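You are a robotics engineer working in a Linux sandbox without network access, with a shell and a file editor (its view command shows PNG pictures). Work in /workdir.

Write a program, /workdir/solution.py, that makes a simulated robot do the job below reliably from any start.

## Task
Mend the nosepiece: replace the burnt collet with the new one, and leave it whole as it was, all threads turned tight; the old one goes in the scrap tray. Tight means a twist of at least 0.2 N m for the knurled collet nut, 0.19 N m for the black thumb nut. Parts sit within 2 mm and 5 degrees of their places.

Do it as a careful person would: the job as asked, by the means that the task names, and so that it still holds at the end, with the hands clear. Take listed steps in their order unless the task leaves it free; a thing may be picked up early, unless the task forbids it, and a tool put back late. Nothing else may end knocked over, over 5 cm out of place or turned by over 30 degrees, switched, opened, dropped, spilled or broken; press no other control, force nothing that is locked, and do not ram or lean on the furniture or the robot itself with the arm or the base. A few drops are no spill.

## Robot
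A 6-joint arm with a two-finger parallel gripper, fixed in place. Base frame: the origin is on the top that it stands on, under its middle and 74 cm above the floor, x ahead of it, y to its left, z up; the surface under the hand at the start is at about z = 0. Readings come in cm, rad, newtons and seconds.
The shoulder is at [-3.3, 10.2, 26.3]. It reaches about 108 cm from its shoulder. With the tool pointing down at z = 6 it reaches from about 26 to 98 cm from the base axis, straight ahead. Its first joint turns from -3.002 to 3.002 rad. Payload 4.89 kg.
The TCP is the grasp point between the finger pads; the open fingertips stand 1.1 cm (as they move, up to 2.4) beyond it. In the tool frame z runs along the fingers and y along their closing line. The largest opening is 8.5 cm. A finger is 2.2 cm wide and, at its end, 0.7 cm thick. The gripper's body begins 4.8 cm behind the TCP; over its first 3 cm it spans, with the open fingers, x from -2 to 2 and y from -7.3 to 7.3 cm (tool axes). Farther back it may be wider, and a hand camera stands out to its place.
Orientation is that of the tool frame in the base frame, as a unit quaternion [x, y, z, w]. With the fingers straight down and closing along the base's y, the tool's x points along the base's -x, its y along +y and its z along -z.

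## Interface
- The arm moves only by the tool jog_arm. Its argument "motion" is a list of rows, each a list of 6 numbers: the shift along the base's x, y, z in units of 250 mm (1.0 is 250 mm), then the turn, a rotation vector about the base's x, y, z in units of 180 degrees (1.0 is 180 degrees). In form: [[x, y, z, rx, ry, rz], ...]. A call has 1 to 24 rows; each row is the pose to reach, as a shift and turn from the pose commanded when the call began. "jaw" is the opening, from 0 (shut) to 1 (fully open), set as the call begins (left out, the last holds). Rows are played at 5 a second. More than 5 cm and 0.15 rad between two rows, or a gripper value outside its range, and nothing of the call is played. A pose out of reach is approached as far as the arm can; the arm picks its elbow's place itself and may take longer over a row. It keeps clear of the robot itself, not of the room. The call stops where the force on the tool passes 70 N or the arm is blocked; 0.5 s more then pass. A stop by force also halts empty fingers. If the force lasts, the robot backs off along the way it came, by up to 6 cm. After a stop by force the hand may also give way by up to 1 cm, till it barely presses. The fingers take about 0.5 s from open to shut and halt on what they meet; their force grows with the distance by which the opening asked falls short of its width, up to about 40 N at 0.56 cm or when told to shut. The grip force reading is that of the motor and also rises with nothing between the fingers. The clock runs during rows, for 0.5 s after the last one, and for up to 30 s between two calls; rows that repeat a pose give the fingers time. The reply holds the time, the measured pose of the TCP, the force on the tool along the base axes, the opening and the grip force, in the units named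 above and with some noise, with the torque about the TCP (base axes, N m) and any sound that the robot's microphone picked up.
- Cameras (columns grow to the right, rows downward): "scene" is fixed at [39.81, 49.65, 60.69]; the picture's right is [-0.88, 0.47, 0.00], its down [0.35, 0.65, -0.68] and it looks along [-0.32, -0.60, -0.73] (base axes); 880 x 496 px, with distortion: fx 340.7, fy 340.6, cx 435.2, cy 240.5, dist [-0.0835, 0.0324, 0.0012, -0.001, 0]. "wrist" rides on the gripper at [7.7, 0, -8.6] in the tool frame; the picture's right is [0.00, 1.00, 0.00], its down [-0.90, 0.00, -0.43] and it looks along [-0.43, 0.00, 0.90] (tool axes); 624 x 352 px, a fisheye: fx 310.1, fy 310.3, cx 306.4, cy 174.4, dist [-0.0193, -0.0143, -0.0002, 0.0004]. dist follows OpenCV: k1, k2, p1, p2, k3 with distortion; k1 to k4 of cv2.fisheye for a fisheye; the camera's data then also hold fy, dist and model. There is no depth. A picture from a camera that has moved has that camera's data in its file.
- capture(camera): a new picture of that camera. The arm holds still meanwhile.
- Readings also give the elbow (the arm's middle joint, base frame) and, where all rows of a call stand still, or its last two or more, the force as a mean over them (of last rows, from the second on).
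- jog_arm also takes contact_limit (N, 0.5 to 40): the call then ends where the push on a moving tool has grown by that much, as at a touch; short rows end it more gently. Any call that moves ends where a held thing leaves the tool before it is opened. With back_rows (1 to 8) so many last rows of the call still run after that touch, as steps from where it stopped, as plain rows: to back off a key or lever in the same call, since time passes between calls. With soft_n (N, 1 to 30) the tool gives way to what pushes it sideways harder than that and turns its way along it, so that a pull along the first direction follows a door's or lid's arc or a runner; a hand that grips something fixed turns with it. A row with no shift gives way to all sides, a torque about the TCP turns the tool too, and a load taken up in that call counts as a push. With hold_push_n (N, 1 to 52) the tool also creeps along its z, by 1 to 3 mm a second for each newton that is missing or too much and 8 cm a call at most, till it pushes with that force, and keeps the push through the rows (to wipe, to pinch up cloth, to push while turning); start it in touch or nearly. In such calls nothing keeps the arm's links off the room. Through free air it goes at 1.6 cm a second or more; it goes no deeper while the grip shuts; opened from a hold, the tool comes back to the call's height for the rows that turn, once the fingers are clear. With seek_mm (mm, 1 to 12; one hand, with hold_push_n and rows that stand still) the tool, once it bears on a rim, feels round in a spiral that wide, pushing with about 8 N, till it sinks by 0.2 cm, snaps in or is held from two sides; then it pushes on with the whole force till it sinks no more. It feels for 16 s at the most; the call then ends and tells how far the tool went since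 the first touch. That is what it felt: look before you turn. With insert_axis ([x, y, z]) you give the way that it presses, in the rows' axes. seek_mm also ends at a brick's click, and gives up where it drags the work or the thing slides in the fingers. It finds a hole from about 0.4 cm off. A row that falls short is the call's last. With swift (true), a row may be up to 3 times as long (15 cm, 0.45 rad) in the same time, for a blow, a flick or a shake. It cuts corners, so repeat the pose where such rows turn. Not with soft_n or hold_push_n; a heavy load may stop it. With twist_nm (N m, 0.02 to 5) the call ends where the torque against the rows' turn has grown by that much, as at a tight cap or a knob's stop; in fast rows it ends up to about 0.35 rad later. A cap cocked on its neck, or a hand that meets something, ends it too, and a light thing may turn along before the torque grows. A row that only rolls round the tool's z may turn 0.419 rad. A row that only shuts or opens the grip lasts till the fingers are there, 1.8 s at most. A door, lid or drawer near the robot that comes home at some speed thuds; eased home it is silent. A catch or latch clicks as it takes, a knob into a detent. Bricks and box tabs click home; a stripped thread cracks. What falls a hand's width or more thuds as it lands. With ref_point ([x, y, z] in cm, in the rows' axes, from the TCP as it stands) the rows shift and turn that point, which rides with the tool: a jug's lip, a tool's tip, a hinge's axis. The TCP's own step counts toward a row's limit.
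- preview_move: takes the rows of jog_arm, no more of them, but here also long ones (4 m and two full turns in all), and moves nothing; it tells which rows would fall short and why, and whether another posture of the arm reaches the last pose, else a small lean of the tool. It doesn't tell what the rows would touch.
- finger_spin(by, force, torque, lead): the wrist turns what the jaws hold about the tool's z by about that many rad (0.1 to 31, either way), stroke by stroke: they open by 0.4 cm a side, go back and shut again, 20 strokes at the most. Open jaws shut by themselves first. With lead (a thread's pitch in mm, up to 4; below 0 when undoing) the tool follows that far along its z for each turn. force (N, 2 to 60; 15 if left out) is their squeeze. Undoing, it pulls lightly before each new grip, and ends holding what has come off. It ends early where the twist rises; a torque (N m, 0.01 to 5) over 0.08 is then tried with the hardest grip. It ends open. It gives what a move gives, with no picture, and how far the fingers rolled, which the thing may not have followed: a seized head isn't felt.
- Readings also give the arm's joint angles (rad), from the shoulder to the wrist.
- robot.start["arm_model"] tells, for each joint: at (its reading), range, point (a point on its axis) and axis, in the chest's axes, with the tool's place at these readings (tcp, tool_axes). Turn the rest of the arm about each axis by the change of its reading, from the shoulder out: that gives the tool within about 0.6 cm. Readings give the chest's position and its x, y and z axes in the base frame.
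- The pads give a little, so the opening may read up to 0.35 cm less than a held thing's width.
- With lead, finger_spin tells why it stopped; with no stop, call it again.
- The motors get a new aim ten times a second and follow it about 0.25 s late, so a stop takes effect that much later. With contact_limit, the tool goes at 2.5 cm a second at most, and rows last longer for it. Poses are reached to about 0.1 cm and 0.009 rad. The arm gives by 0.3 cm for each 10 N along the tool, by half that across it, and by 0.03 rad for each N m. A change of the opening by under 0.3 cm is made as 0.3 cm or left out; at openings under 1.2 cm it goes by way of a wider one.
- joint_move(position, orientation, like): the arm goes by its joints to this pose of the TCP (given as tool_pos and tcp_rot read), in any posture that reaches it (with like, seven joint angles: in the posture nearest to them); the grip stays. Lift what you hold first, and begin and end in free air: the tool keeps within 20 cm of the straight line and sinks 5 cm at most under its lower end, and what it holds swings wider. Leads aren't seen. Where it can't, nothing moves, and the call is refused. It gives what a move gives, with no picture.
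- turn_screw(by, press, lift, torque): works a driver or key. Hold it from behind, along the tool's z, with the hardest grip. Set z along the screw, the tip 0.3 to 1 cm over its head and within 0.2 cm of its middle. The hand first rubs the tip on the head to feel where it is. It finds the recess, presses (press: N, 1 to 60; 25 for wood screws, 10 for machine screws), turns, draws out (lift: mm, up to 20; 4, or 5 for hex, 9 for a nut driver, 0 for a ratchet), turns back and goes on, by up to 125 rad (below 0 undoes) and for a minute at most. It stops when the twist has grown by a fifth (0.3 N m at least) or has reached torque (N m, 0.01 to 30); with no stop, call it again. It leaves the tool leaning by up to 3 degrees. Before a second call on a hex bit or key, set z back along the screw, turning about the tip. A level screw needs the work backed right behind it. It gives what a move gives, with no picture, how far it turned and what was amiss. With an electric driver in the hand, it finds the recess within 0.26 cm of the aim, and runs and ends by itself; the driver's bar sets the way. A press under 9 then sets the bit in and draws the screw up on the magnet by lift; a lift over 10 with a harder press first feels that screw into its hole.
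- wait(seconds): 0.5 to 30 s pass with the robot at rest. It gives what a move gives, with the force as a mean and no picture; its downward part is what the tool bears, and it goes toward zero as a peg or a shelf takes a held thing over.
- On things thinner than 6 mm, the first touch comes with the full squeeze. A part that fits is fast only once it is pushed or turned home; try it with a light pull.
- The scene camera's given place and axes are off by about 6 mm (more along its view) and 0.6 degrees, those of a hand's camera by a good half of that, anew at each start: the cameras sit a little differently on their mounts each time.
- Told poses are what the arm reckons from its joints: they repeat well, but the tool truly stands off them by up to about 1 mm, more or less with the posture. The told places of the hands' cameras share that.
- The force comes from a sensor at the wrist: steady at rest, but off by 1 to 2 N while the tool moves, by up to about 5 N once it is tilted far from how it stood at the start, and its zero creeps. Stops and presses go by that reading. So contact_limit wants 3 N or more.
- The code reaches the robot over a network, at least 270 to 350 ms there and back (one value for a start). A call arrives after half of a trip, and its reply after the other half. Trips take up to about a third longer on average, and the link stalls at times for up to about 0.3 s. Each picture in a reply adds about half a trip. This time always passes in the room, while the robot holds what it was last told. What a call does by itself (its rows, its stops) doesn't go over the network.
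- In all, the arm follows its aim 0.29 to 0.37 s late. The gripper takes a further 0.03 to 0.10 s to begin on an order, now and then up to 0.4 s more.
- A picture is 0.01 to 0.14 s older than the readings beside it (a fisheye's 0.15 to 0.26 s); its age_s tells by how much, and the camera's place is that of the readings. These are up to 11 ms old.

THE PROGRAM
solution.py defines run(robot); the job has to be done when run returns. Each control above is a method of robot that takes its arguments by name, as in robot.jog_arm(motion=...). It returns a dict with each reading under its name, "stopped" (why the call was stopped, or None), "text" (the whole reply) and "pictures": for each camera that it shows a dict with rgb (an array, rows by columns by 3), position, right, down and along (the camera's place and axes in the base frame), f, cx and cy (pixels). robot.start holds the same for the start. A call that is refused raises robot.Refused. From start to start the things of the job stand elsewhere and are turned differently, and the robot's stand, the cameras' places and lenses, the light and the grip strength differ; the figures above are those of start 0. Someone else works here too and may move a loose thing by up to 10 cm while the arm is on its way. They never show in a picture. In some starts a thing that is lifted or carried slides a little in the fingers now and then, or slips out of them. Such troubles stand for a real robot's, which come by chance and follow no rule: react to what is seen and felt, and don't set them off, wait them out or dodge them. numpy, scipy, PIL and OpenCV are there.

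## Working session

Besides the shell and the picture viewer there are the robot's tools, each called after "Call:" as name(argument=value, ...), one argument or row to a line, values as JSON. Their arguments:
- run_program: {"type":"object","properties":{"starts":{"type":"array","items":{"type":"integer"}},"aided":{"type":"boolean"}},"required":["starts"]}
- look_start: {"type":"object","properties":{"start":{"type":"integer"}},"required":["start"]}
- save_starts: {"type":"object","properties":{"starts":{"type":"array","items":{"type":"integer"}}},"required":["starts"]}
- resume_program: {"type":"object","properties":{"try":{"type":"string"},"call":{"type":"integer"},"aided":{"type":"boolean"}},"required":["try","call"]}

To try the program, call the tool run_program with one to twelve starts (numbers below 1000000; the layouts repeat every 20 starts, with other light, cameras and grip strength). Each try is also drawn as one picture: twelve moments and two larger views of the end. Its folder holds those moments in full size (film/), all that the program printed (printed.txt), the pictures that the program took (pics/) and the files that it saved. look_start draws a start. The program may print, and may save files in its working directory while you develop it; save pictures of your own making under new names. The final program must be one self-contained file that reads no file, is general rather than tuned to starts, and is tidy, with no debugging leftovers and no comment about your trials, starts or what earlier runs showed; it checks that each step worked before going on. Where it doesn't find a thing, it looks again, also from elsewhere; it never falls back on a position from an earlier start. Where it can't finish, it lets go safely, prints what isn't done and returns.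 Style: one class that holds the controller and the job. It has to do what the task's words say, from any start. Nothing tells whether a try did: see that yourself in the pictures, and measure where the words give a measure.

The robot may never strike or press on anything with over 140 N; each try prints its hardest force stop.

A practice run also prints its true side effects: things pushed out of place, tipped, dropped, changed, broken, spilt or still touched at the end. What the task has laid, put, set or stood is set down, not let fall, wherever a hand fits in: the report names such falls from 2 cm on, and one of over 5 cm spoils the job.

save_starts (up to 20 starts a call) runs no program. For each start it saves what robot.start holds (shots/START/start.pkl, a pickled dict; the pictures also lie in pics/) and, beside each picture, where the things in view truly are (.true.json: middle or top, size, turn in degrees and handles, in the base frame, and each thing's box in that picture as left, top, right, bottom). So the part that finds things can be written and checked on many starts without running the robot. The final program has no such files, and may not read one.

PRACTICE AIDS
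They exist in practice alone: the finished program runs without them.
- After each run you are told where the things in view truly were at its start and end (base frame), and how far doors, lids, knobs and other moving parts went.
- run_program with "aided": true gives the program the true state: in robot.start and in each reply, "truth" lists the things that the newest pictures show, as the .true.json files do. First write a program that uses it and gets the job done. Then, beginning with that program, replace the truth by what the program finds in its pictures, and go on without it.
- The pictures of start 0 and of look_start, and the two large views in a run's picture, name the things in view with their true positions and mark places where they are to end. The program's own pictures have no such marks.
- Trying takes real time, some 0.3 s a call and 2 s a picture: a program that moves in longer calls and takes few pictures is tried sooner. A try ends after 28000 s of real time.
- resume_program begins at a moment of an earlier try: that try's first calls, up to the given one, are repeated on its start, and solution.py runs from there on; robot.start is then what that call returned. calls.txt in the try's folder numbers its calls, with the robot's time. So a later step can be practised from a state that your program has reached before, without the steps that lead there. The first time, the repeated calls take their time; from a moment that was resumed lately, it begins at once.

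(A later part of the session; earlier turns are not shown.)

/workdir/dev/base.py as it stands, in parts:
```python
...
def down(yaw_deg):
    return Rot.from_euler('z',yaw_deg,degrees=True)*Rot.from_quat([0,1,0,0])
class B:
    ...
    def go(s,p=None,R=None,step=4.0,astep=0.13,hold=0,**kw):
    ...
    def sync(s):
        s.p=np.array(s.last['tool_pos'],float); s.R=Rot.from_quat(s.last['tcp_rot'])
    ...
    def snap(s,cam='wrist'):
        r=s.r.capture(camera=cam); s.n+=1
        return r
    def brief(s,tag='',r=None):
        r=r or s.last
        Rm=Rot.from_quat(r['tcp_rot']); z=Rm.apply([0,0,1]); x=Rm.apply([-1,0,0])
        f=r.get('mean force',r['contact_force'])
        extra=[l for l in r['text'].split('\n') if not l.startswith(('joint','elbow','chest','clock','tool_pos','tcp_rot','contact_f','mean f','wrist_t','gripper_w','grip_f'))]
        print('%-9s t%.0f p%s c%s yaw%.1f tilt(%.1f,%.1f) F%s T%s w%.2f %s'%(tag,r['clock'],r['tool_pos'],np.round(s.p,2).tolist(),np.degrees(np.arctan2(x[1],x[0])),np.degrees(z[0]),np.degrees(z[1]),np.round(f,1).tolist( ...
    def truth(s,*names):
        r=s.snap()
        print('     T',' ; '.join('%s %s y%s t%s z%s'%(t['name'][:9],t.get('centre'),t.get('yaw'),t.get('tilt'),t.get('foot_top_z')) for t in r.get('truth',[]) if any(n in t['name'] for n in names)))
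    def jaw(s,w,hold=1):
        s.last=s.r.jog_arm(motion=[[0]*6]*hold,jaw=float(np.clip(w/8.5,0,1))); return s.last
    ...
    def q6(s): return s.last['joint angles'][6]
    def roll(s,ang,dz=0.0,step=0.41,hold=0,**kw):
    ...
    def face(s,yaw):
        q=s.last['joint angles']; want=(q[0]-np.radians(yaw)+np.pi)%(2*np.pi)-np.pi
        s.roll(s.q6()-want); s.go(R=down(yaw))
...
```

```bash
cd /workdir; cat dev/base.py > solution.py; cat >> solution.py <<'EOF'
def run(robot):
    b=B(robot); b.p=np.array([75,10,11.]); b.R=down(0)
    b.roll(b.q6()+2.7); b.brief('wound')
    b.go([75,10,7.2],step=0.2,contact_limit=6); b.brief('down'); b.truth('knurl')
    b.go(b.p-[0,0,0.15],hold=2); b.brief('press')
    for k in range(8):
        a=b.q6()-2.7
        b.roll(a,dz=a/6.283*0.15,twist_nm=0.12); b.brief('turn'); b.truth('knurl')
        if b.last['stopped']: break
        b.go(b.p+[0,0,0.4],hold=3); b.brief('pull'); b.go(b.p-[0,0,0.4])
        b.jaw(4.0); b.roll(b.q6()+2.7); b.jaw(0); b.brief('shut')
    b.jaw(4.0); b.roll(b.q6()+1.7); b.jaw(0); b.brief('shut')
    for i in range(24):
        b.roll(-0.04,hold=2); b.brief('creep')
        if i%6==5: b.truth('knurl')
EOF
```

```text
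(no output)
```

Call:
resume_program(
  try="runs/008_start0",
  call=297,
  aided=true,
)

```text
start 0: the program ran to its end; ended at 825 s after 58 calls; force stops 0; side effects: gun nut is still touched; picture: runs/009_start0/film.png
truly, at the start (base frame, cm): new collet middle [73.3, 19.8, 2.0], turned 127.0 degrees; aluminium foot middle [75.0, 10.0, 7.6], turned -180.0 degrees; knurled collet nut middle [75.0, 10.0, 5.1], turned -180.0 degrees; black thumb nut middle [79.8, 10.0, 8.6], turned -180.0 degrees; black thumb nut middle [70.2, 10.0, 8.6], turned -180.0 degrees; gun scrap top [51.2, -3.4, 0.4], turned -152.0 degrees
truly, at the end (base frame, cm): new collet middle [75.0, 10.0, 5.6], turned 124.0 degrees; aluminium foot middle [62.0, 32.0, 1.0], turned -180.0 degrees; knurled collet nut middle [75.0, 10.0, 5.1], turned -48.0 degrees; black thumb nut middle [67.0, 25.8, 1.1], turned -172.0 degrees; black thumb nut middle [61.9, 25.0, 1.1], turned -178.0 degrees; burnt collet middle [51.2, -3.4, 2.4], turned -180.0 degrees; gun scrap top [51.2, -3.4, 0.4], turned -152.0 degrees; white collet holder middle [55.0, 12.0, 1.1], turned 180.0 degrees; scrap tray middle [51.2, -3.4, 1.5], turned -152.0 degrees; leaflet middle [93.1, -22.4, 13.3], turned -172.0 degrees
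08, 0.24, 0.27] w3.01 
     T knurled c [75.0, 10.0, 5.1] y-42.0 t0 z[4.2, 6.0]
creep     t796 p[75.08, 10.06, 7.18] c[75.0, 10.0, 7.19] yaw79.3 tilt(0.1,-0.2) F[0.1, 0.7, 0.1] T[-0.11, 0.0, 0.27] w3.01 
creep     t798 p[75.09, 10.06, 7.18] c[75.0, 10.0, 7.19] yaw76.8 tilt(0.1,-0.2) F[0.3, 0.9, 0.0] T[-0.15, 0.02, 0.28] w3.01 
creep     t799 p[75.09, 10.07, 7.17] c[75.0, 10.0, 7.19] yaw74.5 tilt(0.1,-0.2) F[0.3, 0.4, 0.1] T[0.0, 0.26, 0.19] w3.01 
creep     t801 p[75.09, 10.07, 7.17] c[75.0, 10.0, 7.19] yaw72.2 tilt(0.1,-0.2) F[0.7, 0.6, 0.2] T[-0.03, 0.33, 0.16] w3.01 
creep     t802 p[75.09, 10.07, 7.17] c[75.0, 10.0, 7.19] yaw69.9 tilt(0.1,-0.2) F[0.6, 0.5, 0.1] T[-0.06, 0.27, 0.11] w2.95 
creep     t804 p[75.09, 10.07, 7.17] c[75.0, 10.0, 7.19] yaw67.4 tilt(0.1,-0.2) F[0.5, 0.5, 0.2] T[-0.12, 0.0, 0.09] w2.95 
     T knurled c [75.0, 10.0, 5.1] y-44.0 t0 z[4.2, 6.0]
creep     t806 p[75.09, 10.07, 7.17] c[75.0, 10.0, 7.19] yaw65.0 tilt(0.1,-0.2) F[0.6, 0.1, -0.2] T[-0.06, 0.08, 0.04] w2.92 
creep     t807 p[75.1, 10.07, 7.17] c[75.0, 10.0, 7.19] yaw62.9 tilt(0.1,-0.2) F[0.4, 0.3, 0.2] T[-0.12, -0.09, 0.07] w2.92 
creep     t809 p[75.1, 10.07, 7.16] c[75.0, 10.0, 7.19] yaw60.8 tilt(0.1,-0.2) F[1.0, 0.5, 0.2] T[-0.14, 0.17, 0.29] w2.88 
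creep     t811 p[75.08, 10.04, 7.16] c[75.0, 10.0, 7.19] yaw58.8 tilt(0.3,0.0) F[2.0, 2.8, 0.3] T[0.02, 0.27, 0.33] w2.92 
creep     t812 p[75.07, 10.02, 7.16] c[75.0, 10.0, 7.19] yaw56.5 tilt(0.3,0.0) F[-0.1, 0.6, 0.1] T[-0.23, -0.13, 0.47] w2.92 
creep     t814 p[75.08, 10.03, 7.16] c[75.0, 10.0, 7.19] yaw54.4 tilt(0.3,0.0) F[0.1, 0.7, -0.2] T[-0.17, -0.11, 0.46] w2.95 
     T knurled c [75.0, 10.0, 5.1] y-46.0 t0 z[4.2, 6.0]
creep     t816 p[75.08, 10.03, 7.16] c[75.0, 10.0, 7.19] yaw51.8 tilt(0.2,-0.1) F[0.4, 0.4, 0.1] T[-0.12, 0.07, 0.44] w2.95 
creep     t817 p[75.08, 10.04, 7.16] c[75.0, 10.0, 7.19] yaw49.8 tilt(0.3,-0.0) F[0.4, 0.5, 0.1] T[-0.07, 0.15, 0.39] w2.95 
creep     t819 p[75.08, 10.04, 7.15] c[75.0, 10.0, 7.19] yaw47.1 tilt(0.3,-0.0) F[0.6, 0.5, -0.0] T[-0.12, 0.17, 0.3] w3.01 
creep     t821 p[75.08, 10.04, 7.15] c[75.0, 10.0, 7.19] yaw45.0 tilt(0.3,-0.0) F[2.8, -0.7, -0.1] T[-0.06, 0.13, 0.28] w3.01 
creep     t822 p[75.09, 10.04, 7.15] c[75.0, 10.0, 7.19] yaw42.5 tilt(0.1,0.0) F[3.3, -0.7, -0.1] T[0.01, 0.05, 0.25] w3.01 
creep     t824 p[75.07, 10.03, 7.15] c[75.0, 10.0, 7.19] yaw40.3 tilt(0.3,-0.0) F[3.3, -1.5, 0.1] T[-0.08, 0.17, 0.28] w3.01 
     T knurled c [75.0, 10.0, 5.1] y-48.0 t0 z[4.2, 6.0]
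```

```bash
cd /workdir; head -32 runs/009*/printed.txt | cut -c1-250
```

```text
wound     t725 p[74.97, 10.02, 11.01] c[75.0, 10.0, 11.0] yaw151.6 tilt(0.1,0.1) F[0.4, 0.7, -1.0] T[-0.14, 0.08, 0.0] w2.95 
down      t730 p[75.11, 9.99, 7.8] c[75.0, 10.0, 7.8] yaw152.1 tilt(0.5,0.0) F[3.9, -0.5, 0.1] T[-0.13, 0.02, 0.01] w2.95 stopped in row 19: the force on the tool changed by as much as was asked; the commanded pose now lies on the row's line, as far 
     T knurled c [75.0, 10.0, 5.6] y-21.0 t0 z[4.7, 6.5]
press     t732 p[75.11, 9.98, 7.8] c[75.0, 10.0, 7.65] yaw152.0 tilt(0.5,0.1) F[2.9, -0.7, 2.1] T[-0.12, 0.04, -0.03] w2.95 
turn      t735 p[75.12, 10.01, 7.66] c[75.0, 10.0, 7.52] yaw-158.0 tilt(0.2,0.3) F[5.9, 0.6, 1.9] T[0.04, 0.01, 0.01] w2.95 
     T knurled c [75.0, 10.0, 5.4] y29.0 t0 z[4.5, 6.3]
pull      t738 p[75.11, 10.01, 7.66] c[75.0, 10.0, 7.92] yaw-158.2 tilt(0.2,0.2) F[8.7, 1.0, -6.4] T[0.02, -0.04, -0.04] w2.95 
shut      t746 p[75.01, 10.08, 7.54] c[75.0, 10.0, 7.52] yaw152.3 tilt(0.2,-0.1) F[1.2, 2.2, 1.1] T[-0.07, 0.02, -0.02] w3.01 
turn      t752 p[75.02, 10.01, 7.42] c[75.0, 10.0, 7.39] yaw-157.4 tilt(0.3,0.2) F[0.7, -0.2, 0.8] T[0.17, 0.17, 0.01] w3.01 
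     T knurled c [75.0, 10.0, 5.3] y79.0 t0 z[4.4, 6.2]
pull      t754 p[75.02, 10.01, 7.42] c[75.0, 10.0, 7.79] yaw-157.3 tilt(0.3,0.2) F[3.4, 1.0, -8.3] T[-0.13, -0.05, 0.05] w3.01 
shut      t762 p[75.04, 10.04, 7.4] c[75.0, 10.0, 7.39] yaw151.8 tilt(0.2,0.3) F[0.9, 1.6, 0.6] T[-0.08, 0.08, 0.0] w2.92 
turn      t766 p[75.06, 10.01, 7.28] c[75.0, 10.0, 7.26] yaw-157.7 tilt(0.1,0.1) F[4.4, -0.1, 0.3] T[-0.09, 0.18, 0.03] w2.92 
     T knurled c [75.0, 10.0, 5.2] y129.0 t0 z[4.3, 6.1]
pull      t768 p[75.06, 10.02, 7.28] c[75.0, 10.0, 7.66] yaw-157.7 tilt(0.2,0.0) F[7.3, 0.2, -8.6] T[-0.11, 0.02, 0.03] w2.92 
shut      t776 p[74.98, 10.07, 7.26] c[75.0, 10.0, 7.26] yaw152.0 tilt(0.3,-0.1) F[0.9, 1.6, 0.4] T[0.05, 0.04, -0.05] w2.95 
turn      t779 p[75.0, 10.03, 7.19] c[75.0, 10.0, 7.19] yaw-17.9 tilt(-0.1,0.0) F[0.7, 0.9, 0.5] T[-0.27, 0.07, -0.17] w2.88 stopped in row 9: the torque grew by the amount asked; the commanded pose is now the measured one
     T knurled c [75.0, 10.0, 5.1] y-33.0 t0 z[4.2, 6.0]
shut      t784 p[75.08, 10.04, 7.2] c[75.0, 10.0, 7.19] yaw94.8 tilt(0.1,-0.1) F[2.5, 0.7, 0.4] T[-0.13, 0.13, -0.01] w2.95 
creep     t786 p[75.08, 10.04, 7.2] c[75.0, 10.0, 7.19] yaw92.8 tilt(0.1,-0.1) F[0.8, 0.5, 0.6] T[-0.14, 0.06, 0.14] w2.95 
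creep     t788 p[75.08, 10.04, 7.2] c[75.0, 10.0, 7.19] yaw90.5 tilt(0.2,-0.1) F[0.3, 0.4, 0.5] T[-0.08, -0.22, 0.17] w2.95 
creep     t789 p[75.08, 10.05, 7.2] c[75.0, 10.0, 7.19] yaw88.2 tilt(0.1,-0.1) F[0.3, 0.4, 0.3] T[-0.15, -0.13, 0.21] w2.95 
creep     t791 p[75.08, 10.05, 7.19] c[75.0, 10.0, 7.19] yaw86.1 tilt(0.1,-0.1) F[0.2, 0.5, 0.3] T[-0.14, -0.03, 0.29] w2.95 
creep     t792 p[75.08, 10.05, 7.19] c[75.0, 10.0, 7.19] yaw84.0 tilt(0.2,-0.1) F[0.4, 0.9, 0.4] T[-0.16, 0.31, 0.29] w2.95 
creep     t794 p[75.08, 10.06, 7.19] c[75.0, 10.0, 7.19] yaw81.6 tilt(0.2,-0.1) F[0.2, 0.5, 0.4] T[-0.08, 0.24, 0.27] w3.01 
     T knurled c [75.0, 10.0, 5.1] y-42.0 t0 z[4.2, 6.0]
creep     t796 p[75.08, 10.06, 7.18] c[75.0, 10.0, 7.19] yaw79.3 tilt(0.1,-0.2) F[0.1, 0.7, 0.1] T[-0.11, 0.0, 0.27] w3.01 
creep     t798 p[75.09, 10.06, 7.18] c[75.0, 10.0, 7.19] yaw76.8 tilt(0.1,-0.2) F[0.3, 0.9, 0.0] T[-0.15, 0.02, 0.28] w3.01 
creep     t799 p[75.09, 10.07, 7.17] c[75.0, 10.0, 7.19] yaw74.5 tilt(0.1,-0.2) F[0.3, 0.4, 0.1] T[0.0, 0.26, 0.19] w3.01 
creep     t801 p[75.09, 10.07, 7.17] c[75.0, 10.0, 7.19] yaw72.2 tilt(0.1,-0.2) F[0.7, 0.6, 0.2] T[-0.03, 0.33, 0.16] w3.01 
creep     t802 p[75.09, 10.07, 7.17] c[75.0, 10.0, 7.19] yaw69.9 tilt(0.1,-0.2) F[0.6, 0.5, 0.1] T[-0.06, 0.27, 0.11] w2.95 
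creep     t804 p[75.09, 10.07, 7.17] c[75.0, 10.0, 7.19] yaw67.4 tilt(0.1,-0.2) F[0.5, 0.5, 0.2] T[-0.12, 0.0, 0.09] w2.95 
```

```bash
cd /workdir; cat dev/base.py > solution.py; cat >> solution.py <<'EOF'
def probe(b,x,y,z0,z1,offs,lim=5):
    for dx,dy in offs:
        b.go([x+dx,y+dy,z0],step=0.5,hold=1)
        b.go([x+dx,y+dy,z1],step=0.15,contact_limit=lim); b.brief('o%.2f,%.2f'%(dx,dy))
        b.go([x+dx,y+dy,z0],step=0.5)
def screw(b,w,lead,name):
    for k in range(9):
        a=b.q6()-2.7
        b.roll(a,dz=a/6.283*lead,twist_nm=0.12); b.brief('turn')
        if b.last['stopped']: break
        b.jaw(w+1); b.roll(b.q6()+2.7); b.jaw(0)
    b.truth(name)
    b.jaw(w+1); b.roll(b.q6()+1.7); b.jaw(0); b.brief('shut')
def run(robot):
    b=B(robot); b.p=np.array([75,10,7.19]); b.R=down(40.3)
    b.jaw(4); b.go([75,10,14]); b.face(0); b.go([62,32,14],jaw=5/8.5); b.go([62,32,2.52],hold=2); b.jaw(0); b.brief('shut'); b.go([62,32,14]); b.go([75,10,14]); b.truth('foot')
    probe(b,75,10,11.2,8.9,[(0,0),(0.08,0),(0.15,0),(0.22,0),(0,0.1),(0,0.2)]); b.go([75,10,11.2]); b.truth('foot')
    b.go([75,10,8.9],step=0.15,contact_limit=8); b.brief('in'); b.jaw(5); b.go([75,10,15]); b.truth('foot')
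    b.go([61.9,25,15],jaw=3.8/8.5); b.go([61.9,25,3.2],hold=2); b.jaw(0); b.go([61.9,25,14]); b.go([70.2,10,14]); b.truth('thumb')
    probe(b,70.2,10,12,10.7,[(0,0),(0.08,0),(0.15,0),(0,0.1),(0,0.2)]); b.go([70.2,10,12])
    b.roll(b.q6()+2.7); b.go([70.2,10,10.7],step=0.15,contact_limit=5); b.brief('down'); b.go(b.p-[0,0,0.15],hold=2); b.brief('press')
    screw(b,2.6,0.125,'thumb')
    for i in range(20):
        b.roll(-0.04,hold=2); b.brief('creep')
        if i%5==4: b.truth('thumb')
    b.jaw(3.6); b.go([70.2,10,15])
EOF
```

```text
(no output)
```

Call:
resume_program(
  try="runs/009_start0",
  call=355,
  aided=true,
)

```text
start 0: the program ran to its end; ended at 1040 s after 114 calls; force stops 0; side effects: none; picture: runs/010_start0/film.png
truly, at the start (base frame, cm): new collet middle [73.3, 19.8, 2.0], turned 127.0 degrees; aluminium foot middle [75.0, 10.0, 7.6], turned -180.0 degrees; knurled collet nut middle [75.0, 10.0, 5.1], turned -180.0 degrees; black thumb nut middle [79.8, 10.0, 8.6], turned -180.0 degrees; black thumb nut middle [70.2, 10.0, 8.6], turned -180.0 degrees; gun scrap top [51.2, -3.4, 0.4], turned -152.0 degrees
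truly, at the end (base frame, cm): aluminium foot middle [75.0, 10.0, 7.6], turned 179.0 degrees; knurled collet nut middle [75.0, 10.0, 5.1], turned -48.0 degrees; black thumb nut middle [67.0, 25.8, 1.1], turned -172.0 degrees; black thumb nut middle [70.2, 10.0, 8.6], turned -171.0 degrees; burnt collet middle [51.2, -3.4, 2.4], turned -180.0 degrees; gun scrap top [51.2, -3.4, 0.4], turned -152.0 degrees; white collet holder middle [55.0, 12.0, 1.1], turned 180.0 degrees; scrap tray middle [51.2, -3.4, 1.5], turned -152.0 degrees; leaflet middle [93.1, -22.4, 13.3], turned -172.0 degrees
 w2.56 
creep     t1010 p[70.29, 10.05, 10.7] c[70.2, 10.0, 10.78] yaw83.4 tilt(0.2,0.1) F[0.6, 0.3, -0.1] T[-0.08, -0.11, 0.17] w2.56 
     T black thu [67.0, 25.8, 1.1] y-172.0 t0 z[0.0, 2.2] ; black thu [70.2, 10.0, 8.6] y-164.0 t0 z[7.5, 9.7]
creep     t1012 p[70.29, 10.05, 10.7] c[70.2, 10.0, 10.78] yaw81.4 tilt(0.2,0.1) F[0.6, 0.4, -0.1] T[-0.17, 0.24, 0.22] w2.56 
creep     t1013 p[70.29, 10.05, 10.69] c[70.2, 10.0, 10.78] yaw79.1 tilt(0.2,0.1) F[0.8, 0.6, 0.2] T[-0.15, 0.19, 0.21] w2.56 
creep     t1015 p[70.29, 10.05, 10.69] c[70.2, 10.0, 10.78] yaw76.9 tilt(0.3,0.1) F[0.2, 0.8, -0.3] T[-0.09, 0.25, 0.22] w2.56 
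creep     t1016 p[70.3, 10.06, 10.68] c[70.2, 10.0, 10.78] yaw74.5 tilt(0.3,0.0) F[0.3, 0.8, -0.5] T[-0.09, 0.26, 0.25] w2.56 
creep     t1018 p[70.3, 10.06, 10.67] c[70.2, 10.0, 10.78] yaw72.3 tilt(0.3,0.0) F[0.2, 0.6, -0.0] T[-0.14, -0.05, 0.27] w2.59 
     T black thu [67.0, 25.8, 1.1] y-172.0 t0 z[0.0, 2.2] ; black thu [70.2, 10.0, 8.6] y-170.0 t0 z[7.5, 9.7]
creep     t1020 p[70.3, 10.07, 10.66] c[70.2, 10.0, 10.78] yaw69.9 tilt(0.3,0.0) F[0.4, 0.6, -0.4] T[-0.09, 0.06, 0.26] w2.59 
creep     t1022 p[70.31, 10.07, 10.66] c[70.2, 10.0, 10.78] yaw67.6 tilt(0.3,0.0) F[0.7, 0.7, -0.5] T[-0.12, 0.27, 0.14] w2.59 
creep     t1023 p[70.31, 10.07, 10.66] c[70.2, 10.0, 10.78] yaw65.1 tilt(0.3,0.0) F[0.6, 0.4, -0.0] T[-0.03, -0.03, 0.14] w2.56 
creep     t1026 p[70.31, 10.07, 10.66] c[70.2, 10.0, 10.78] yaw62.6 tilt(0.2,0.1) F[0.8, 0.4, -0.4] T[-0.16, -0.15, -0.01] w2.56 
creep     t1027 p[70.32, 10.08, 10.67] c[70.2, 10.0, 10.78] yaw60.5 tilt(0.2,0.1) F[1.0, 0.3, -0.6] T[-0.08, 0.03, 0.08] w2.56 
     T black thu [67.0, 25.8, 1.1] y-172.0 t0 z[0.0, 2.2] ; black thu [70.2, 10.0, 8.6] y-170.0 t0 z[7.5, 9.7]
creep     t1029 p[70.32, 10.08, 10.67] c[70.2, 10.0, 10.78] yaw58.1 tilt(0.2,0.1) F[0.7, 0.5, 0.0] T[-0.14, 0.24, 0.07] w2.52 
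creep     t1031 p[70.33, 10.08, 10.68] c[70.2, 10.0, 10.78] yaw55.9 tilt(0.2,0.1) F[0.6, 0.6, -0.5] T[-0.17, -0.07, 0.16] w2.52 
creep     t1032 p[70.34, 10.09, 10.68] c[70.2, 10.0, 10.78] yaw53.9 tilt(0.3,0.2) F[0.4, 0.5, -0.9] T[-0.12, -0.06, 0.27] w2.52 
creep     t1034 p[70.32, 10.06, 10.68] c[70.2, 10.0, 10.78] yaw51.8 tilt(0.3,0.2) F[0.7, 1.8, -0.6] T[-0.16, 0.11, 0.29] w2.52 
creep     t1036 p[70.33, 10.06, 10.68] c[70.2, 10.0, 10.78] yaw49.5 tilt(0.3,0.1) F[0.8, 0.8, -0.5] T[-0.09, 0.03, 0.41] w2.56 
     T black thu [67.0, 25.8, 1.1] y-172.0 t0 z[0.0, 2.2] ; black thu [70.2, 10.0, 8.6] y-171.0 t0 z[7.5, 9.7]
```

```bash
cd /workdir; head -32 runs/010*/printed.txt | cut -c1-140
```

```text
shut      t836 p[62.09, 32.06, 2.53] c[62.0, 32.0, 2.52] yaw-0.5 tilt(0.2,-0.0) F[0.1, 0.7, 0.8] T[-0.14, 0.04, 0.0] w3.40 
     T aluminium [75.0, 10.0, 12.4] y180.0 t0 z[11.4, 13.3]
o0.00,0.00 t847 p[75.06, 10.03, 9.13] c[75.0, 10.0, 9.13] yaw-0.5 tilt(0.2,-0.0) F[-0.5, 0.8, 4.2] T[-0.16, 0.49, 0.0] w3.40 stopped in row 
o0.08,0.00 t855 p[75.08, 10.02, 9.13] c[75.08, 10.0, 9.13] yaw-0.5 tilt(0.2,-0.0) F[-0.5, 0.3, 1.2] T[-0.07, -0.05, 0.0] w3.40 stopped in ro
o0.15,0.00 t860 p[75.13, 10.05, 10.55] c[75.15, 10.0, 10.55] yaw-0.5 tilt(0.1,-0.0) F[-0.4, 1.0, 0.1] T[-0.18, 0.11, 0.03] w3.40 stopped in 
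o0.22,0.00 t866 p[75.18, 10.05, 10.59] c[75.22, 10.0, 10.59] yaw-0.5 tilt(0.1,-0.0) F[-0.7, 1.3, -0.6] T[-0.19, 0.12, 0.03] w3.40 stopped in
o0.00,0.10 t872 p[75.06, 10.07, 9.12] c[75.0, 10.1, 9.12] yaw-0.5 tilt(0.1,-0.1) F[0.9, -0.3, -0.4] T[-0.13, 0.08, 0.06] w3.40 stopped in ro
o0.00,0.20 t878 p[75.06, 10.14, 10.56] c[75.0, 10.2, 10.56] yaw-0.3 tilt(-0.1,-0.2) F[1.0, -0.9, -0.9] T[-0.14, 0.17, 0.03] w3.40 stopped in
     T aluminium [75.0, 10.0, 9.7] y180.0 t0 z[8.7, 10.6]
in        t886 p[75.04, 10.03, 9.12] c[75.0, 10.0, 8.9] yaw-0.3 tilt(0.1,-0.1) F[-0.4, 0.7, 2.4] T[-0.09, -0.08, 0.02] w3.40 
     T aluminium [75.0, 10.0, 7.6] y180.0 t0 z[6.6, 8.5]
     T black thu [67.0, 25.8, 1.1] y-172.0 t0 z[0.0, 2.2] ; black thu [70.2, 10.0, 11.8] y-178.0 t0 z[10.7, 12.9]
o0.00,0.00 t903 p[70.24, 10.02, 11.44] c[70.2, 10.0, 11.44] yaw-0.3 tilt(-0.0,-0.2) F[0.7, 0.6, 0.2] T[-0.16, 0.06, 0.03] w2.59 stopped in r
o0.08,0.00 t908 p[70.27, 10.02, 11.46] c[70.28, 10.0, 11.46] yaw-0.3 tilt(-0.0,-0.1) F[0.1, 1.1, 0.3] T[-0.14, 0.06, 0.01] w2.59 stopped in 
o0.15,0.00 t912 p[70.28, 10.02, 11.48] c[70.35, 10.0, 11.48] yaw-0.3 tilt(-0.0,-0.2) F[0.0, 0.6, 0.4] T[-0.13, 0.04, 0.0] w2.59 stopped in r
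o0.00,0.10 t917 p[70.27, 10.02, 11.55] c[70.2, 10.1, 11.55] yaw-0.5 tilt(-0.0,-0.2) F[0.5, 0.3, 0.4] T[-0.2, 0.08, -0.01] w2.59 stopped in r
o0.00,0.20 t922 p[70.25, 10.02, 11.58] c[70.2, 10.2, 11.58] yaw-0.5 tilt(0.1,-0.3) F[1.8, -2.7, 0.2] T[-0.32, 0.09, -0.03] w2.59 stopped in 
down      t928 p[70.24, 10.02, 11.6] c[70.2, 10.0, 11.6] yaw151.8 tilt(0.1,-0.0) F[0.4, 0.3, 0.3] T[-0.07, 0.05, -0.01] w2.59 stopped in row
press     t930 p[70.25, 10.02, 11.6] c[70.2, 10.0, 11.45] yaw151.8 tilt(0.1,-0.0) F[-0.0, 0.6, 2.5] T[-0.09, 0.15, -0.01] w2.59 
turn      t934 p[70.29, 10.03, 11.48] c[70.2, 10.0, 11.34] yaw-158.0 tilt(0.2,-0.2) F[3.4, -0.5, 1.8] T[-0.16, 0.02, 0.01] w2.59 
turn      t945 p[70.23, 9.99, 11.21] c[70.2, 10.0, 11.23] yaw-157.9 tilt(0.0,-0.1) F[0.5, -0.2, -0.1] T[-0.12, 0.06, 0.01] w2.56 
turn      t956 p[70.24, 10.01, 11.06] c[70.2, 10.0, 11.13] yaw-157.7 tilt(0.2,-0.1) F[0.7, 1.1, -0.5] T[-0.15, 0.15, 0.01] w2.48 
turn      t966 p[70.23, 10.0, 10.99] c[70.2, 10.0, 11.02] yaw-157.7 tilt(0.0,-0.1) F[0.5, 0.8, 0.0] T[-0.17, 0.09, 0.01] w2.56 
turn      t978 p[70.24, 10.0, 10.87] c[70.2, 10.0, 10.91] yaw-157.7 tilt(0.1,0.0) F[0.3, 1.2, -0.3] T[-0.16, 0.06, 0.05] w2.59 
turn      t989 p[70.26, 10.0, 10.76] c[70.2, 10.0, 10.81] yaw-157.3 tilt(0.2,-0.1) F[0.3, 0.4, -0.4] T[-0.07, 0.04, 0.02] w2.52 
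turn      t997 p[70.3, 10.05, 10.69] c[70.2, 10.0, 10.78] yaw72.0 tilt(0.3,0.0) F[0.1, 0.4, -0.1] T[-0.09, 0.01, -0.12] w2.52 stopped in row
     T black thu [67.0, 25.8, 1.1] y-172.0 t0 z[0.0, 2.2] ; black thu [70.2, 10.0, 8.6] y-153.0 t0 z[7.5, 9.7]
shut      t1002 p[70.29, 10.05, 10.7] c[70.2, 10.0, 10.78] yaw94.5 tilt(0.2,0.1) F[-0.4, 0.7, -0.1] T[-0.12, 0.02, -0.02] w2.56 
creep     t1003 p[70.29, 10.05, 10.7] c[70.2, 10.0, 10.78] yaw92.4 tilt(0.2,0.2) F[-0.1, 0.5, -0.2] T[-0.08, -0.02, 0.1] w2.56 
creep     t1005 p[70.29, 10.05, 10.7] c[70.2, 10.0, 10.78] yaw90.2 tilt(0.2,0.2) F[0.3, 0.4, -0.3] T[-0.08, 0.07, 0.1] w2.56 
creep     t1006 p[70.29, 10.05, 10.7] c[70.2, 10.0, 10.78] yaw87.9 tilt(0.2,0.2) F[0.8, 0.6, -0.2] T[-0.23, 0.07, 0.17] w2.56 
creep     t1008 p[70.29, 10.05, 10.7] c[70.2, 10.0, 10.78] yaw85.7 tilt(0.2,0.1) F[0.6, 0.3, 0.2] T[-0.16, 0.09, 0.14] w2.56 
```

```bash
cd /workdir; cat > dev/camlib.py <<'EOF'
import json,cv2,numpy as np
def load(f):
    d=json.load(open(f[:-4]+'.json'))
    for k in ('position','right','down','along','dist'): d[k]=np.array(d[k],float)
    d['rgb']=cv2.imread(f)[:,:,::-1].copy(); return d
def ray(d,u,v):
    x=(u-d['cx'])/d['f']; y=(v-d['cy'])/d['fy']; r=np.hypot(x,y); t=r; k=d['dist']
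    for _ in range(10): t=r/(1+k[0]*t**2+k[1]*t**4+k[2]*t**6+k[3]*t**8)
    return d['right']*x/r*np.sin(t)+d['down']*y/r*np.sin(t)+d['along']*np.cos(t)
def tri(obs):
    A=np.zeros((3,3));b=np.zeros(3)
    for d,u,v in obs:
        r=ray(d,u,v); M=np.eye(3)-np.outer(r,r); A+=M; b+=M@d['position']
    return np.linalg.solve(A,b)
EOF
python3 - <<'EOF'
import sys; sys.path.insert(0,'dev')
from camlib import *
P='runs/003_start0/pics/%03d_wrist.png'
a,b,c,e=[load(P%i) for i in (5,7,10,15)]
def o(d,u,v,ox,oy): return (d,(u-ox+.5)/1.6-.5,(v-oy+.5)/1.6-.5)
A=lambda u,v:o(a,u,v,0,0); B=lambda u,v:o(b,u,v,998,0); C=lambda u,v:o(c,u,v,0,563); E=lambda u,v:o(e,u,v,0,1126)
for n,ob in dict(plate1=[A(605,100),B(1341,130),C(307,652),E(346,1291)],plate2=[A(582,356),B(1637,131),C(673,654),E(639,1292)],bolt1=[A(580,123),B(1363,154),C(338,679),E(367,1311)],bolt2=[A(565,343),B(1614,155),C(642,679),E(618,1311)],
  lab1=[A(590,156),B(1397,141),C(377,662),E(400,1299)],lab2=[A(577,316),B(1581,141),C(602,662),E(585,1300)],lab3=[A(563,154),B(1398,167),C(380,689),E(401,1328)],
  nut1=[A(487,200),B(1359,320),C(351,918),E(345,1409)],nut2=[A(487,424),B(1616,320),C(626,919),E(637,1409)],ring=[A(488,309),B(1488,304),C(489,892),E(490,1407)],
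  foot=[A(535,153),B(1340,257),C(326,841),E(331,1361)],bar=[A(533,136),B(1372,210),C(356,744)],red=[A(544,188),B(1430,190),C(421,715),E(431,1346)]).items():
    print(n,np.round(tri(ob)-[75,10,0],2))
EOF
python3 - <<'EOF'
import cv2,numpy as np
def cr(f,x0,y0,x1,y1,s): return cv2.resize(cv2.imread(f)[y0:y1,x0:x1],None,fx=s,fy=s,interpolation=cv2.INTER_CUBIC)
import glob
f8=sorted(glob.glob('runs/008_start0/pics/*wrist.png')); print(f8)
ims=[cr('runs/003_start0/pics/017_wrist.png',256,130,356,230,5),cr('runs/003_start0/pics/012_wrist.png',185,140,285,240,5),cr(f8[2],256,170,356,270,5),cr(f8[3],256,170,356,270,5),
cr('runs/005_start0/pics/067_wrist.png',256,185,356,285,5),cr('runs/007_start0/pics/221_wrist.png',256,180,356,280,5),cr('runs/007_start0/pics/249_wrist.png',256,170,356,270,5),cr('runs/007_start0/pics/237_wrist.png',256,120,356,220,5)]
cv2.imwrite('viz/a.png',np.vstack([np.hstack(ims[:4]),np.hstack(ims[4:])]))
EOF
```

```text
plate1 [-7.74  5.93  0.55]
plate2 [7.85 5.84 0.48]
bolt1 [-6.48  4.65  0.92]
bolt2 [6.54 4.63 0.92]
lab1 [-4.72  5.27  0.75]
lab2 [4.78 5.23 0.7 ]
lab3 [-4.75  3.82  0.59]
nut1 [-5.   -0.02  9.77]
nut2 [ 4.94 -0.05  9.77]
ring [-0.05 -0.02  8.51]
foot [-6.14  1.72  7.54]
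bar [-5.9   2.    2.18]
red [-3.03  2.77  1.25]
['runs/008_start0/pics/269_wrist.png', 'runs/008_start0/pics/271_wrist.png', 'runs/008_start0/pics/274_wrist.png', 'runs/008_start0/pics/277_wrist.png', 'runs/008_start0/pics/304_wrist.png', 'runs/008_start0/pics/308_wrist.png', 'runs/008_start0/pics/313_wrist.png', 'runs/008_start0/pics/316_wrist.png', 'runs/008_start0/pics/337_wrist.png']
```

View /workdir/viz/a.png

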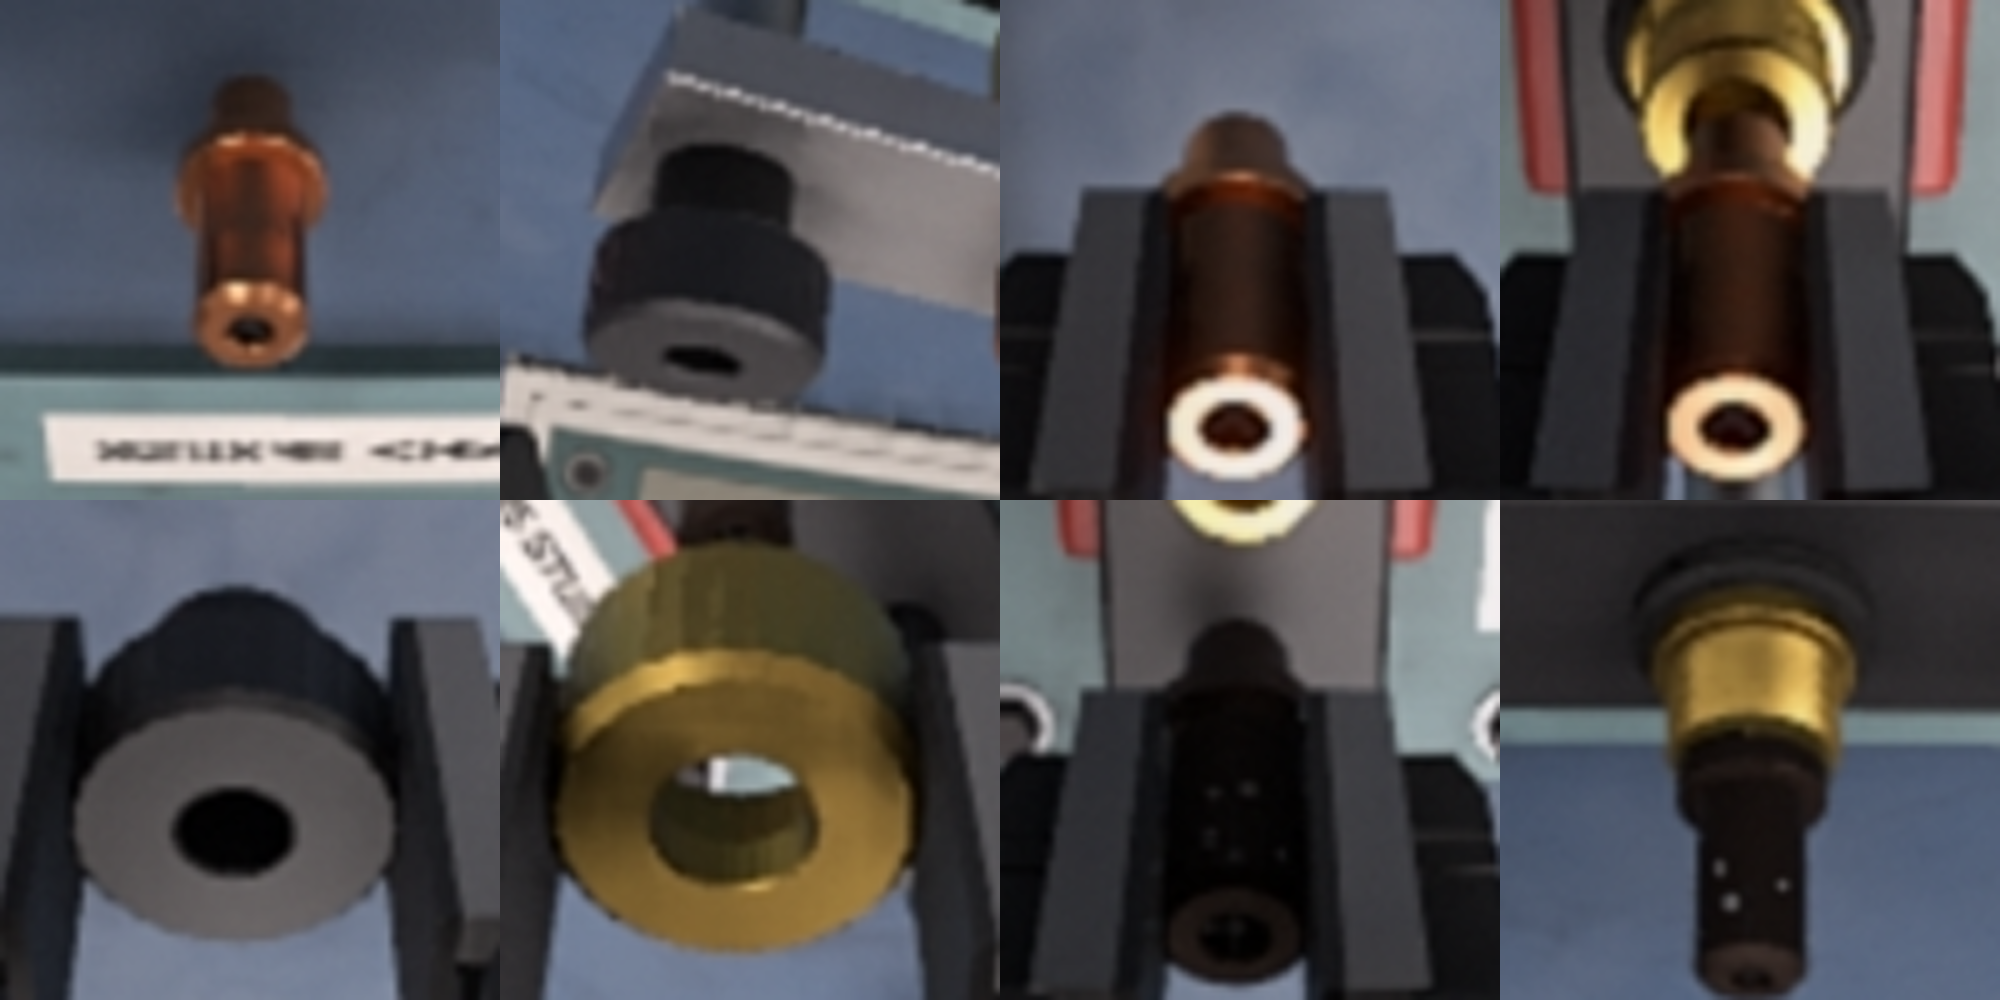

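```bash
cd /workdir; cat dev/base.py > solution.py; cat >> solution.py <<'EOF'
SZ={'new collet':(1.2,4.7),'black thumb nut':(2.6,3.15),'knurled collet nut':(3.0,2.75),'aluminium foot':(3.4,2.52)}
class J(B):
    def look(s,tag,cam='wrist'):
        r=s.snap(cam); s.log.append(dict(tag=tag,pic=r['pictures'][cam],truth=r['truth'],last={k:v for k,v in s.last.items() if k not in('pictures','truth')},cmd=s.p.copy()))
        pickle.dump(s.log[-1],open('v%03d.pkl'%len(s.log),'wb'))
        return r['truth']
    def get(s,T,name,near):
        c=[t for t in T if t['name']==name]
        return min(c,key=lambda t:np.linalg.norm(np.array(t['centre'])-near)) if c else None
    def inhand(s,name,tag):
        t=s.get(s.look(tag+':'+name),name,s.p)
        if t is None: print('   hand',tag,name,'NOT SEEN w',s.last['gripper_width']); return None
        o=Rot.from_quat(s.last['tcp_rot']).inv().apply(np.array(t['centre'])-s.last['tool_pos'])
        print('   hand',tag,name,np.round(o,2),'tilt',t['tilt'],'w',s.last['gripper_width'],'t',s.last['clock'],s.last['stopped'] or ''); return o
    def carry(s,name,xy,yaw=None):
        s.go([*s.p[:2],14.5]); 
        if s.last['stopped']: s.brief('LIFT')
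        s.inhand(name,'lifted')
        if yaw is not None: s.face(yaw)
        s.go([*xy,14.5])
        if s.last['stopped']: s.brief('CARRY')
        o=s.inhand(name,'carried')
        if s.last['gripper_width']<0.5: 
            s.look('lost'); print(s.look('lost','scene')); raise RuntimeError('lost')
        return o
    def park(s,name,xy,w,z):
        s.carry(name,xy,s.yaw); s.go([*xy,z+1.2]); s.go([*xy,z-1],step=0.25,contact_limit=4); s.inhand(name,'down'); s.jaw(w+1.3); s.go([*xy,13]); s.look('parked:'+name)
    def pick(s,name,near):
        w,z=SZ[name]; s.face(s.yaw)
        for i in range(3):
            s.go([*near[:2],13],jaw=(w+1.6)/8.5); t=s.get(s.look('over:'+name),name,near)
            if t is None: t=s.get(s.look('scene','scene'),name,near)
            moved=np.linalg.norm(np.array(t['centre'][:2])-near[:2]); near=np.array(t['centre'])
            if moved>0.3: print('   MOVED',name,moved,t); continue
            if t['tilt']>10: raise RuntimeError('lying')
            s.go([*near[:2],z],hold=1); t=s.get(s.look('at:'+name),name,near)
            if t is None or np.linalg.norm(np.array(t['centre'])-near)>0.3: print('   MOVED late',name,t); s.go([*s.p[:2],13]); continue
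            s.jaw(0); s.inhand(name,'gripped'); return
    def unscrew(s,name,xy,w,z,lead):
        s.go([*xy,14.5],jaw=(w+1.1)/8.5); s.go([*xy,z],hold=1); s.look('at:'+name)
        for k in range(10):
            s.roll(s.q6()-2.8,jaw=(w+1.0)/8.5); s.jaw(0); a=s.q6()+2.8
            s.roll(a,dz=a/6.283*lead)
            if k<2: continue
            s.go(s.p+[0,0,0.3],hold=2)
            if s.last['mean force'][2]>-2.5: break
            s.go(s.p-[0,0,0.3])
        s.brief('off %d'%k); s.inhand(name,'off')
    def insert(s,name,xy,z0,z1):
        o=s.carry(name,xy); o=s.R.apply(o); p=np.array(xy)-o[:2]*(np.abs(o[:2])>0.07)
        s.go([*p,z0],hold=1); s.inhand(name,'above'); s.go([*p,z1],step=0.2,contact_limit=6); s.brief('touch')
        r=s.r.jog_arm(motion=[[0]*6]*3,hold_push_n=8,seek_mm=3) if s.p[2]>z1+0.75 else None
        if r: s.last=r; s.sync(); s.brief('seek'); print(r['text'][-300:])
        s.inhand(name,'in')
    def screw(s,name,xy,w,lead):
        s.go(s.p-[0,0,0.15]); s.roll(s.q6()+2.8)
        for k in range(9):
            a=s.q6()-2.8
            s.roll(a,dz=a/6.283*lead,twist_nm=0.12)
            if s.last['stopped']: break
            s.jaw(w+1); s.go([*xy,s.last['tool_pos'][2]]); s.roll(s.q6()+2.8); s.jaw(0)
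        s.brief('snug %d'%k); s.jaw(w+1); s.roll(s.q6()+1.0); s.jaw(0); T=[]
        for i in range(12):
            s.roll(-0.08); T.append(s.last['wrist_torque'][2])
        print('   torque',T,'grip',s.last['grip_force']); s.jaw(w+1); s.go([*xy,14.5]); s.look('tight')
def run(robot):
    b=J(robot); b.log=[]; T=robot.start['truth']
    f=b.get(T,'aluminium foot',0); c=np.array(f['centre'][:2]); a=np.radians(f['yaw']); u=np.array([np.cos(a),np.sin(a)]); v=np.array([u[1],-u[0]])
    b.yaw=f['yaw']%360 if False else np.degrees(np.arctan2(*(u*np.sign(u@c))[::-1]))
    new=np.array(b.get(T,'new collet',0)['centre'])
    b.go([*b.p[:2],38]); b.go([*c,38]); b.face(b.yaw); b.look('high'); b.look('high','scene')
    for k,(yaw,z) in enumerate([(90,28),(0,20),(-90,28),(180,20),(-90,13),(0,13),(90,13)]):
        b.go([*c,max(z,b.p[2])]); b.face(b.yaw+yaw); b.go([*c,z],hold=1); b.look('cal')
    spots=[c+u*i+v*j for j in (13,20,27) for i in (0,-7,7)]; spots=[p for p in spots if np.linalg.norm(p-new[:2])>7]
    fs=[c+v*j+u*i for j in (-10,28) for i in (0,)]; fs=[p for p in fs if np.linalg.norm(p-new[:2])>9][0]
    for i in (0,1):
        b.unscrew('black thumb nut',c+u*4.8*(2*i-1),2.6,10.7,0.125); b.park('black thumb nut',spots[i],2.6,3.15)
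    b.go([*b.p[:2],14.5]); b.go([*c,14.5],jaw=4.8/8.5); b.look('over:foot'); b.go([*c,9.1],hold=1); b.jaw(0); b.inhand('aluminium foot','gripped'); b.park('aluminium foot',fs,3.4,2.5)
    b.unscrew('knurled collet nut',c,3.0,7.0,0.15); b.park('knurled collet nut',spots[2],3.0,2.75)
    b.go([*c,14.5],jaw=2.6/8.5); b.look('over:burnt'); b.go([*c,8.3],hold=1); b.jaw(0); b.inhand('burnt collet','gripped')
    tr=[t for t in T if t['name']=='gun scrap'][0]['top'][:2]
    b.carry('burnt collet',tr); t2=[t for t in b.look('tray') if t['name']=='gun scrap'][0]['top'][:2]
    if t2!=tr: print('   TRAY MOVED',tr,t2)
    b.park('burnt collet',t2,1.2,5.1)
    b.pick('new collet',new); b.insert('new collet',c,10.3,8.0); b.jaw(2.6); b.go([*c,14.5]); b.look('collet in')
    b.pick('knurled collet nut',np.array([*spots[2],1])); b.insert('knurled collet nut',c,11,7.0); b.screw('knurled collet nut',c,3.0,0.15)
    b.pick('aluminium foot',np.array([*fs,1])); b.insert('aluminium foot',c,11.2,8.8); b.jaw(4.8); b.go([*c,14.5]); b.look('foot on')
    for i in (0,1):
        p=c+u*4.8*(2*i-1)
        b.pick('black thumb nut',np.array([*spots[i],1])); b.insert('black thumb nut',p,12.3,11.0); b.screw('black thumb nut',p,2.6,0.125)
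    b.go([*c,22]); b.look('end')
EOF
cp solution.py dev/aided1.py
```

```text
(no output)
```

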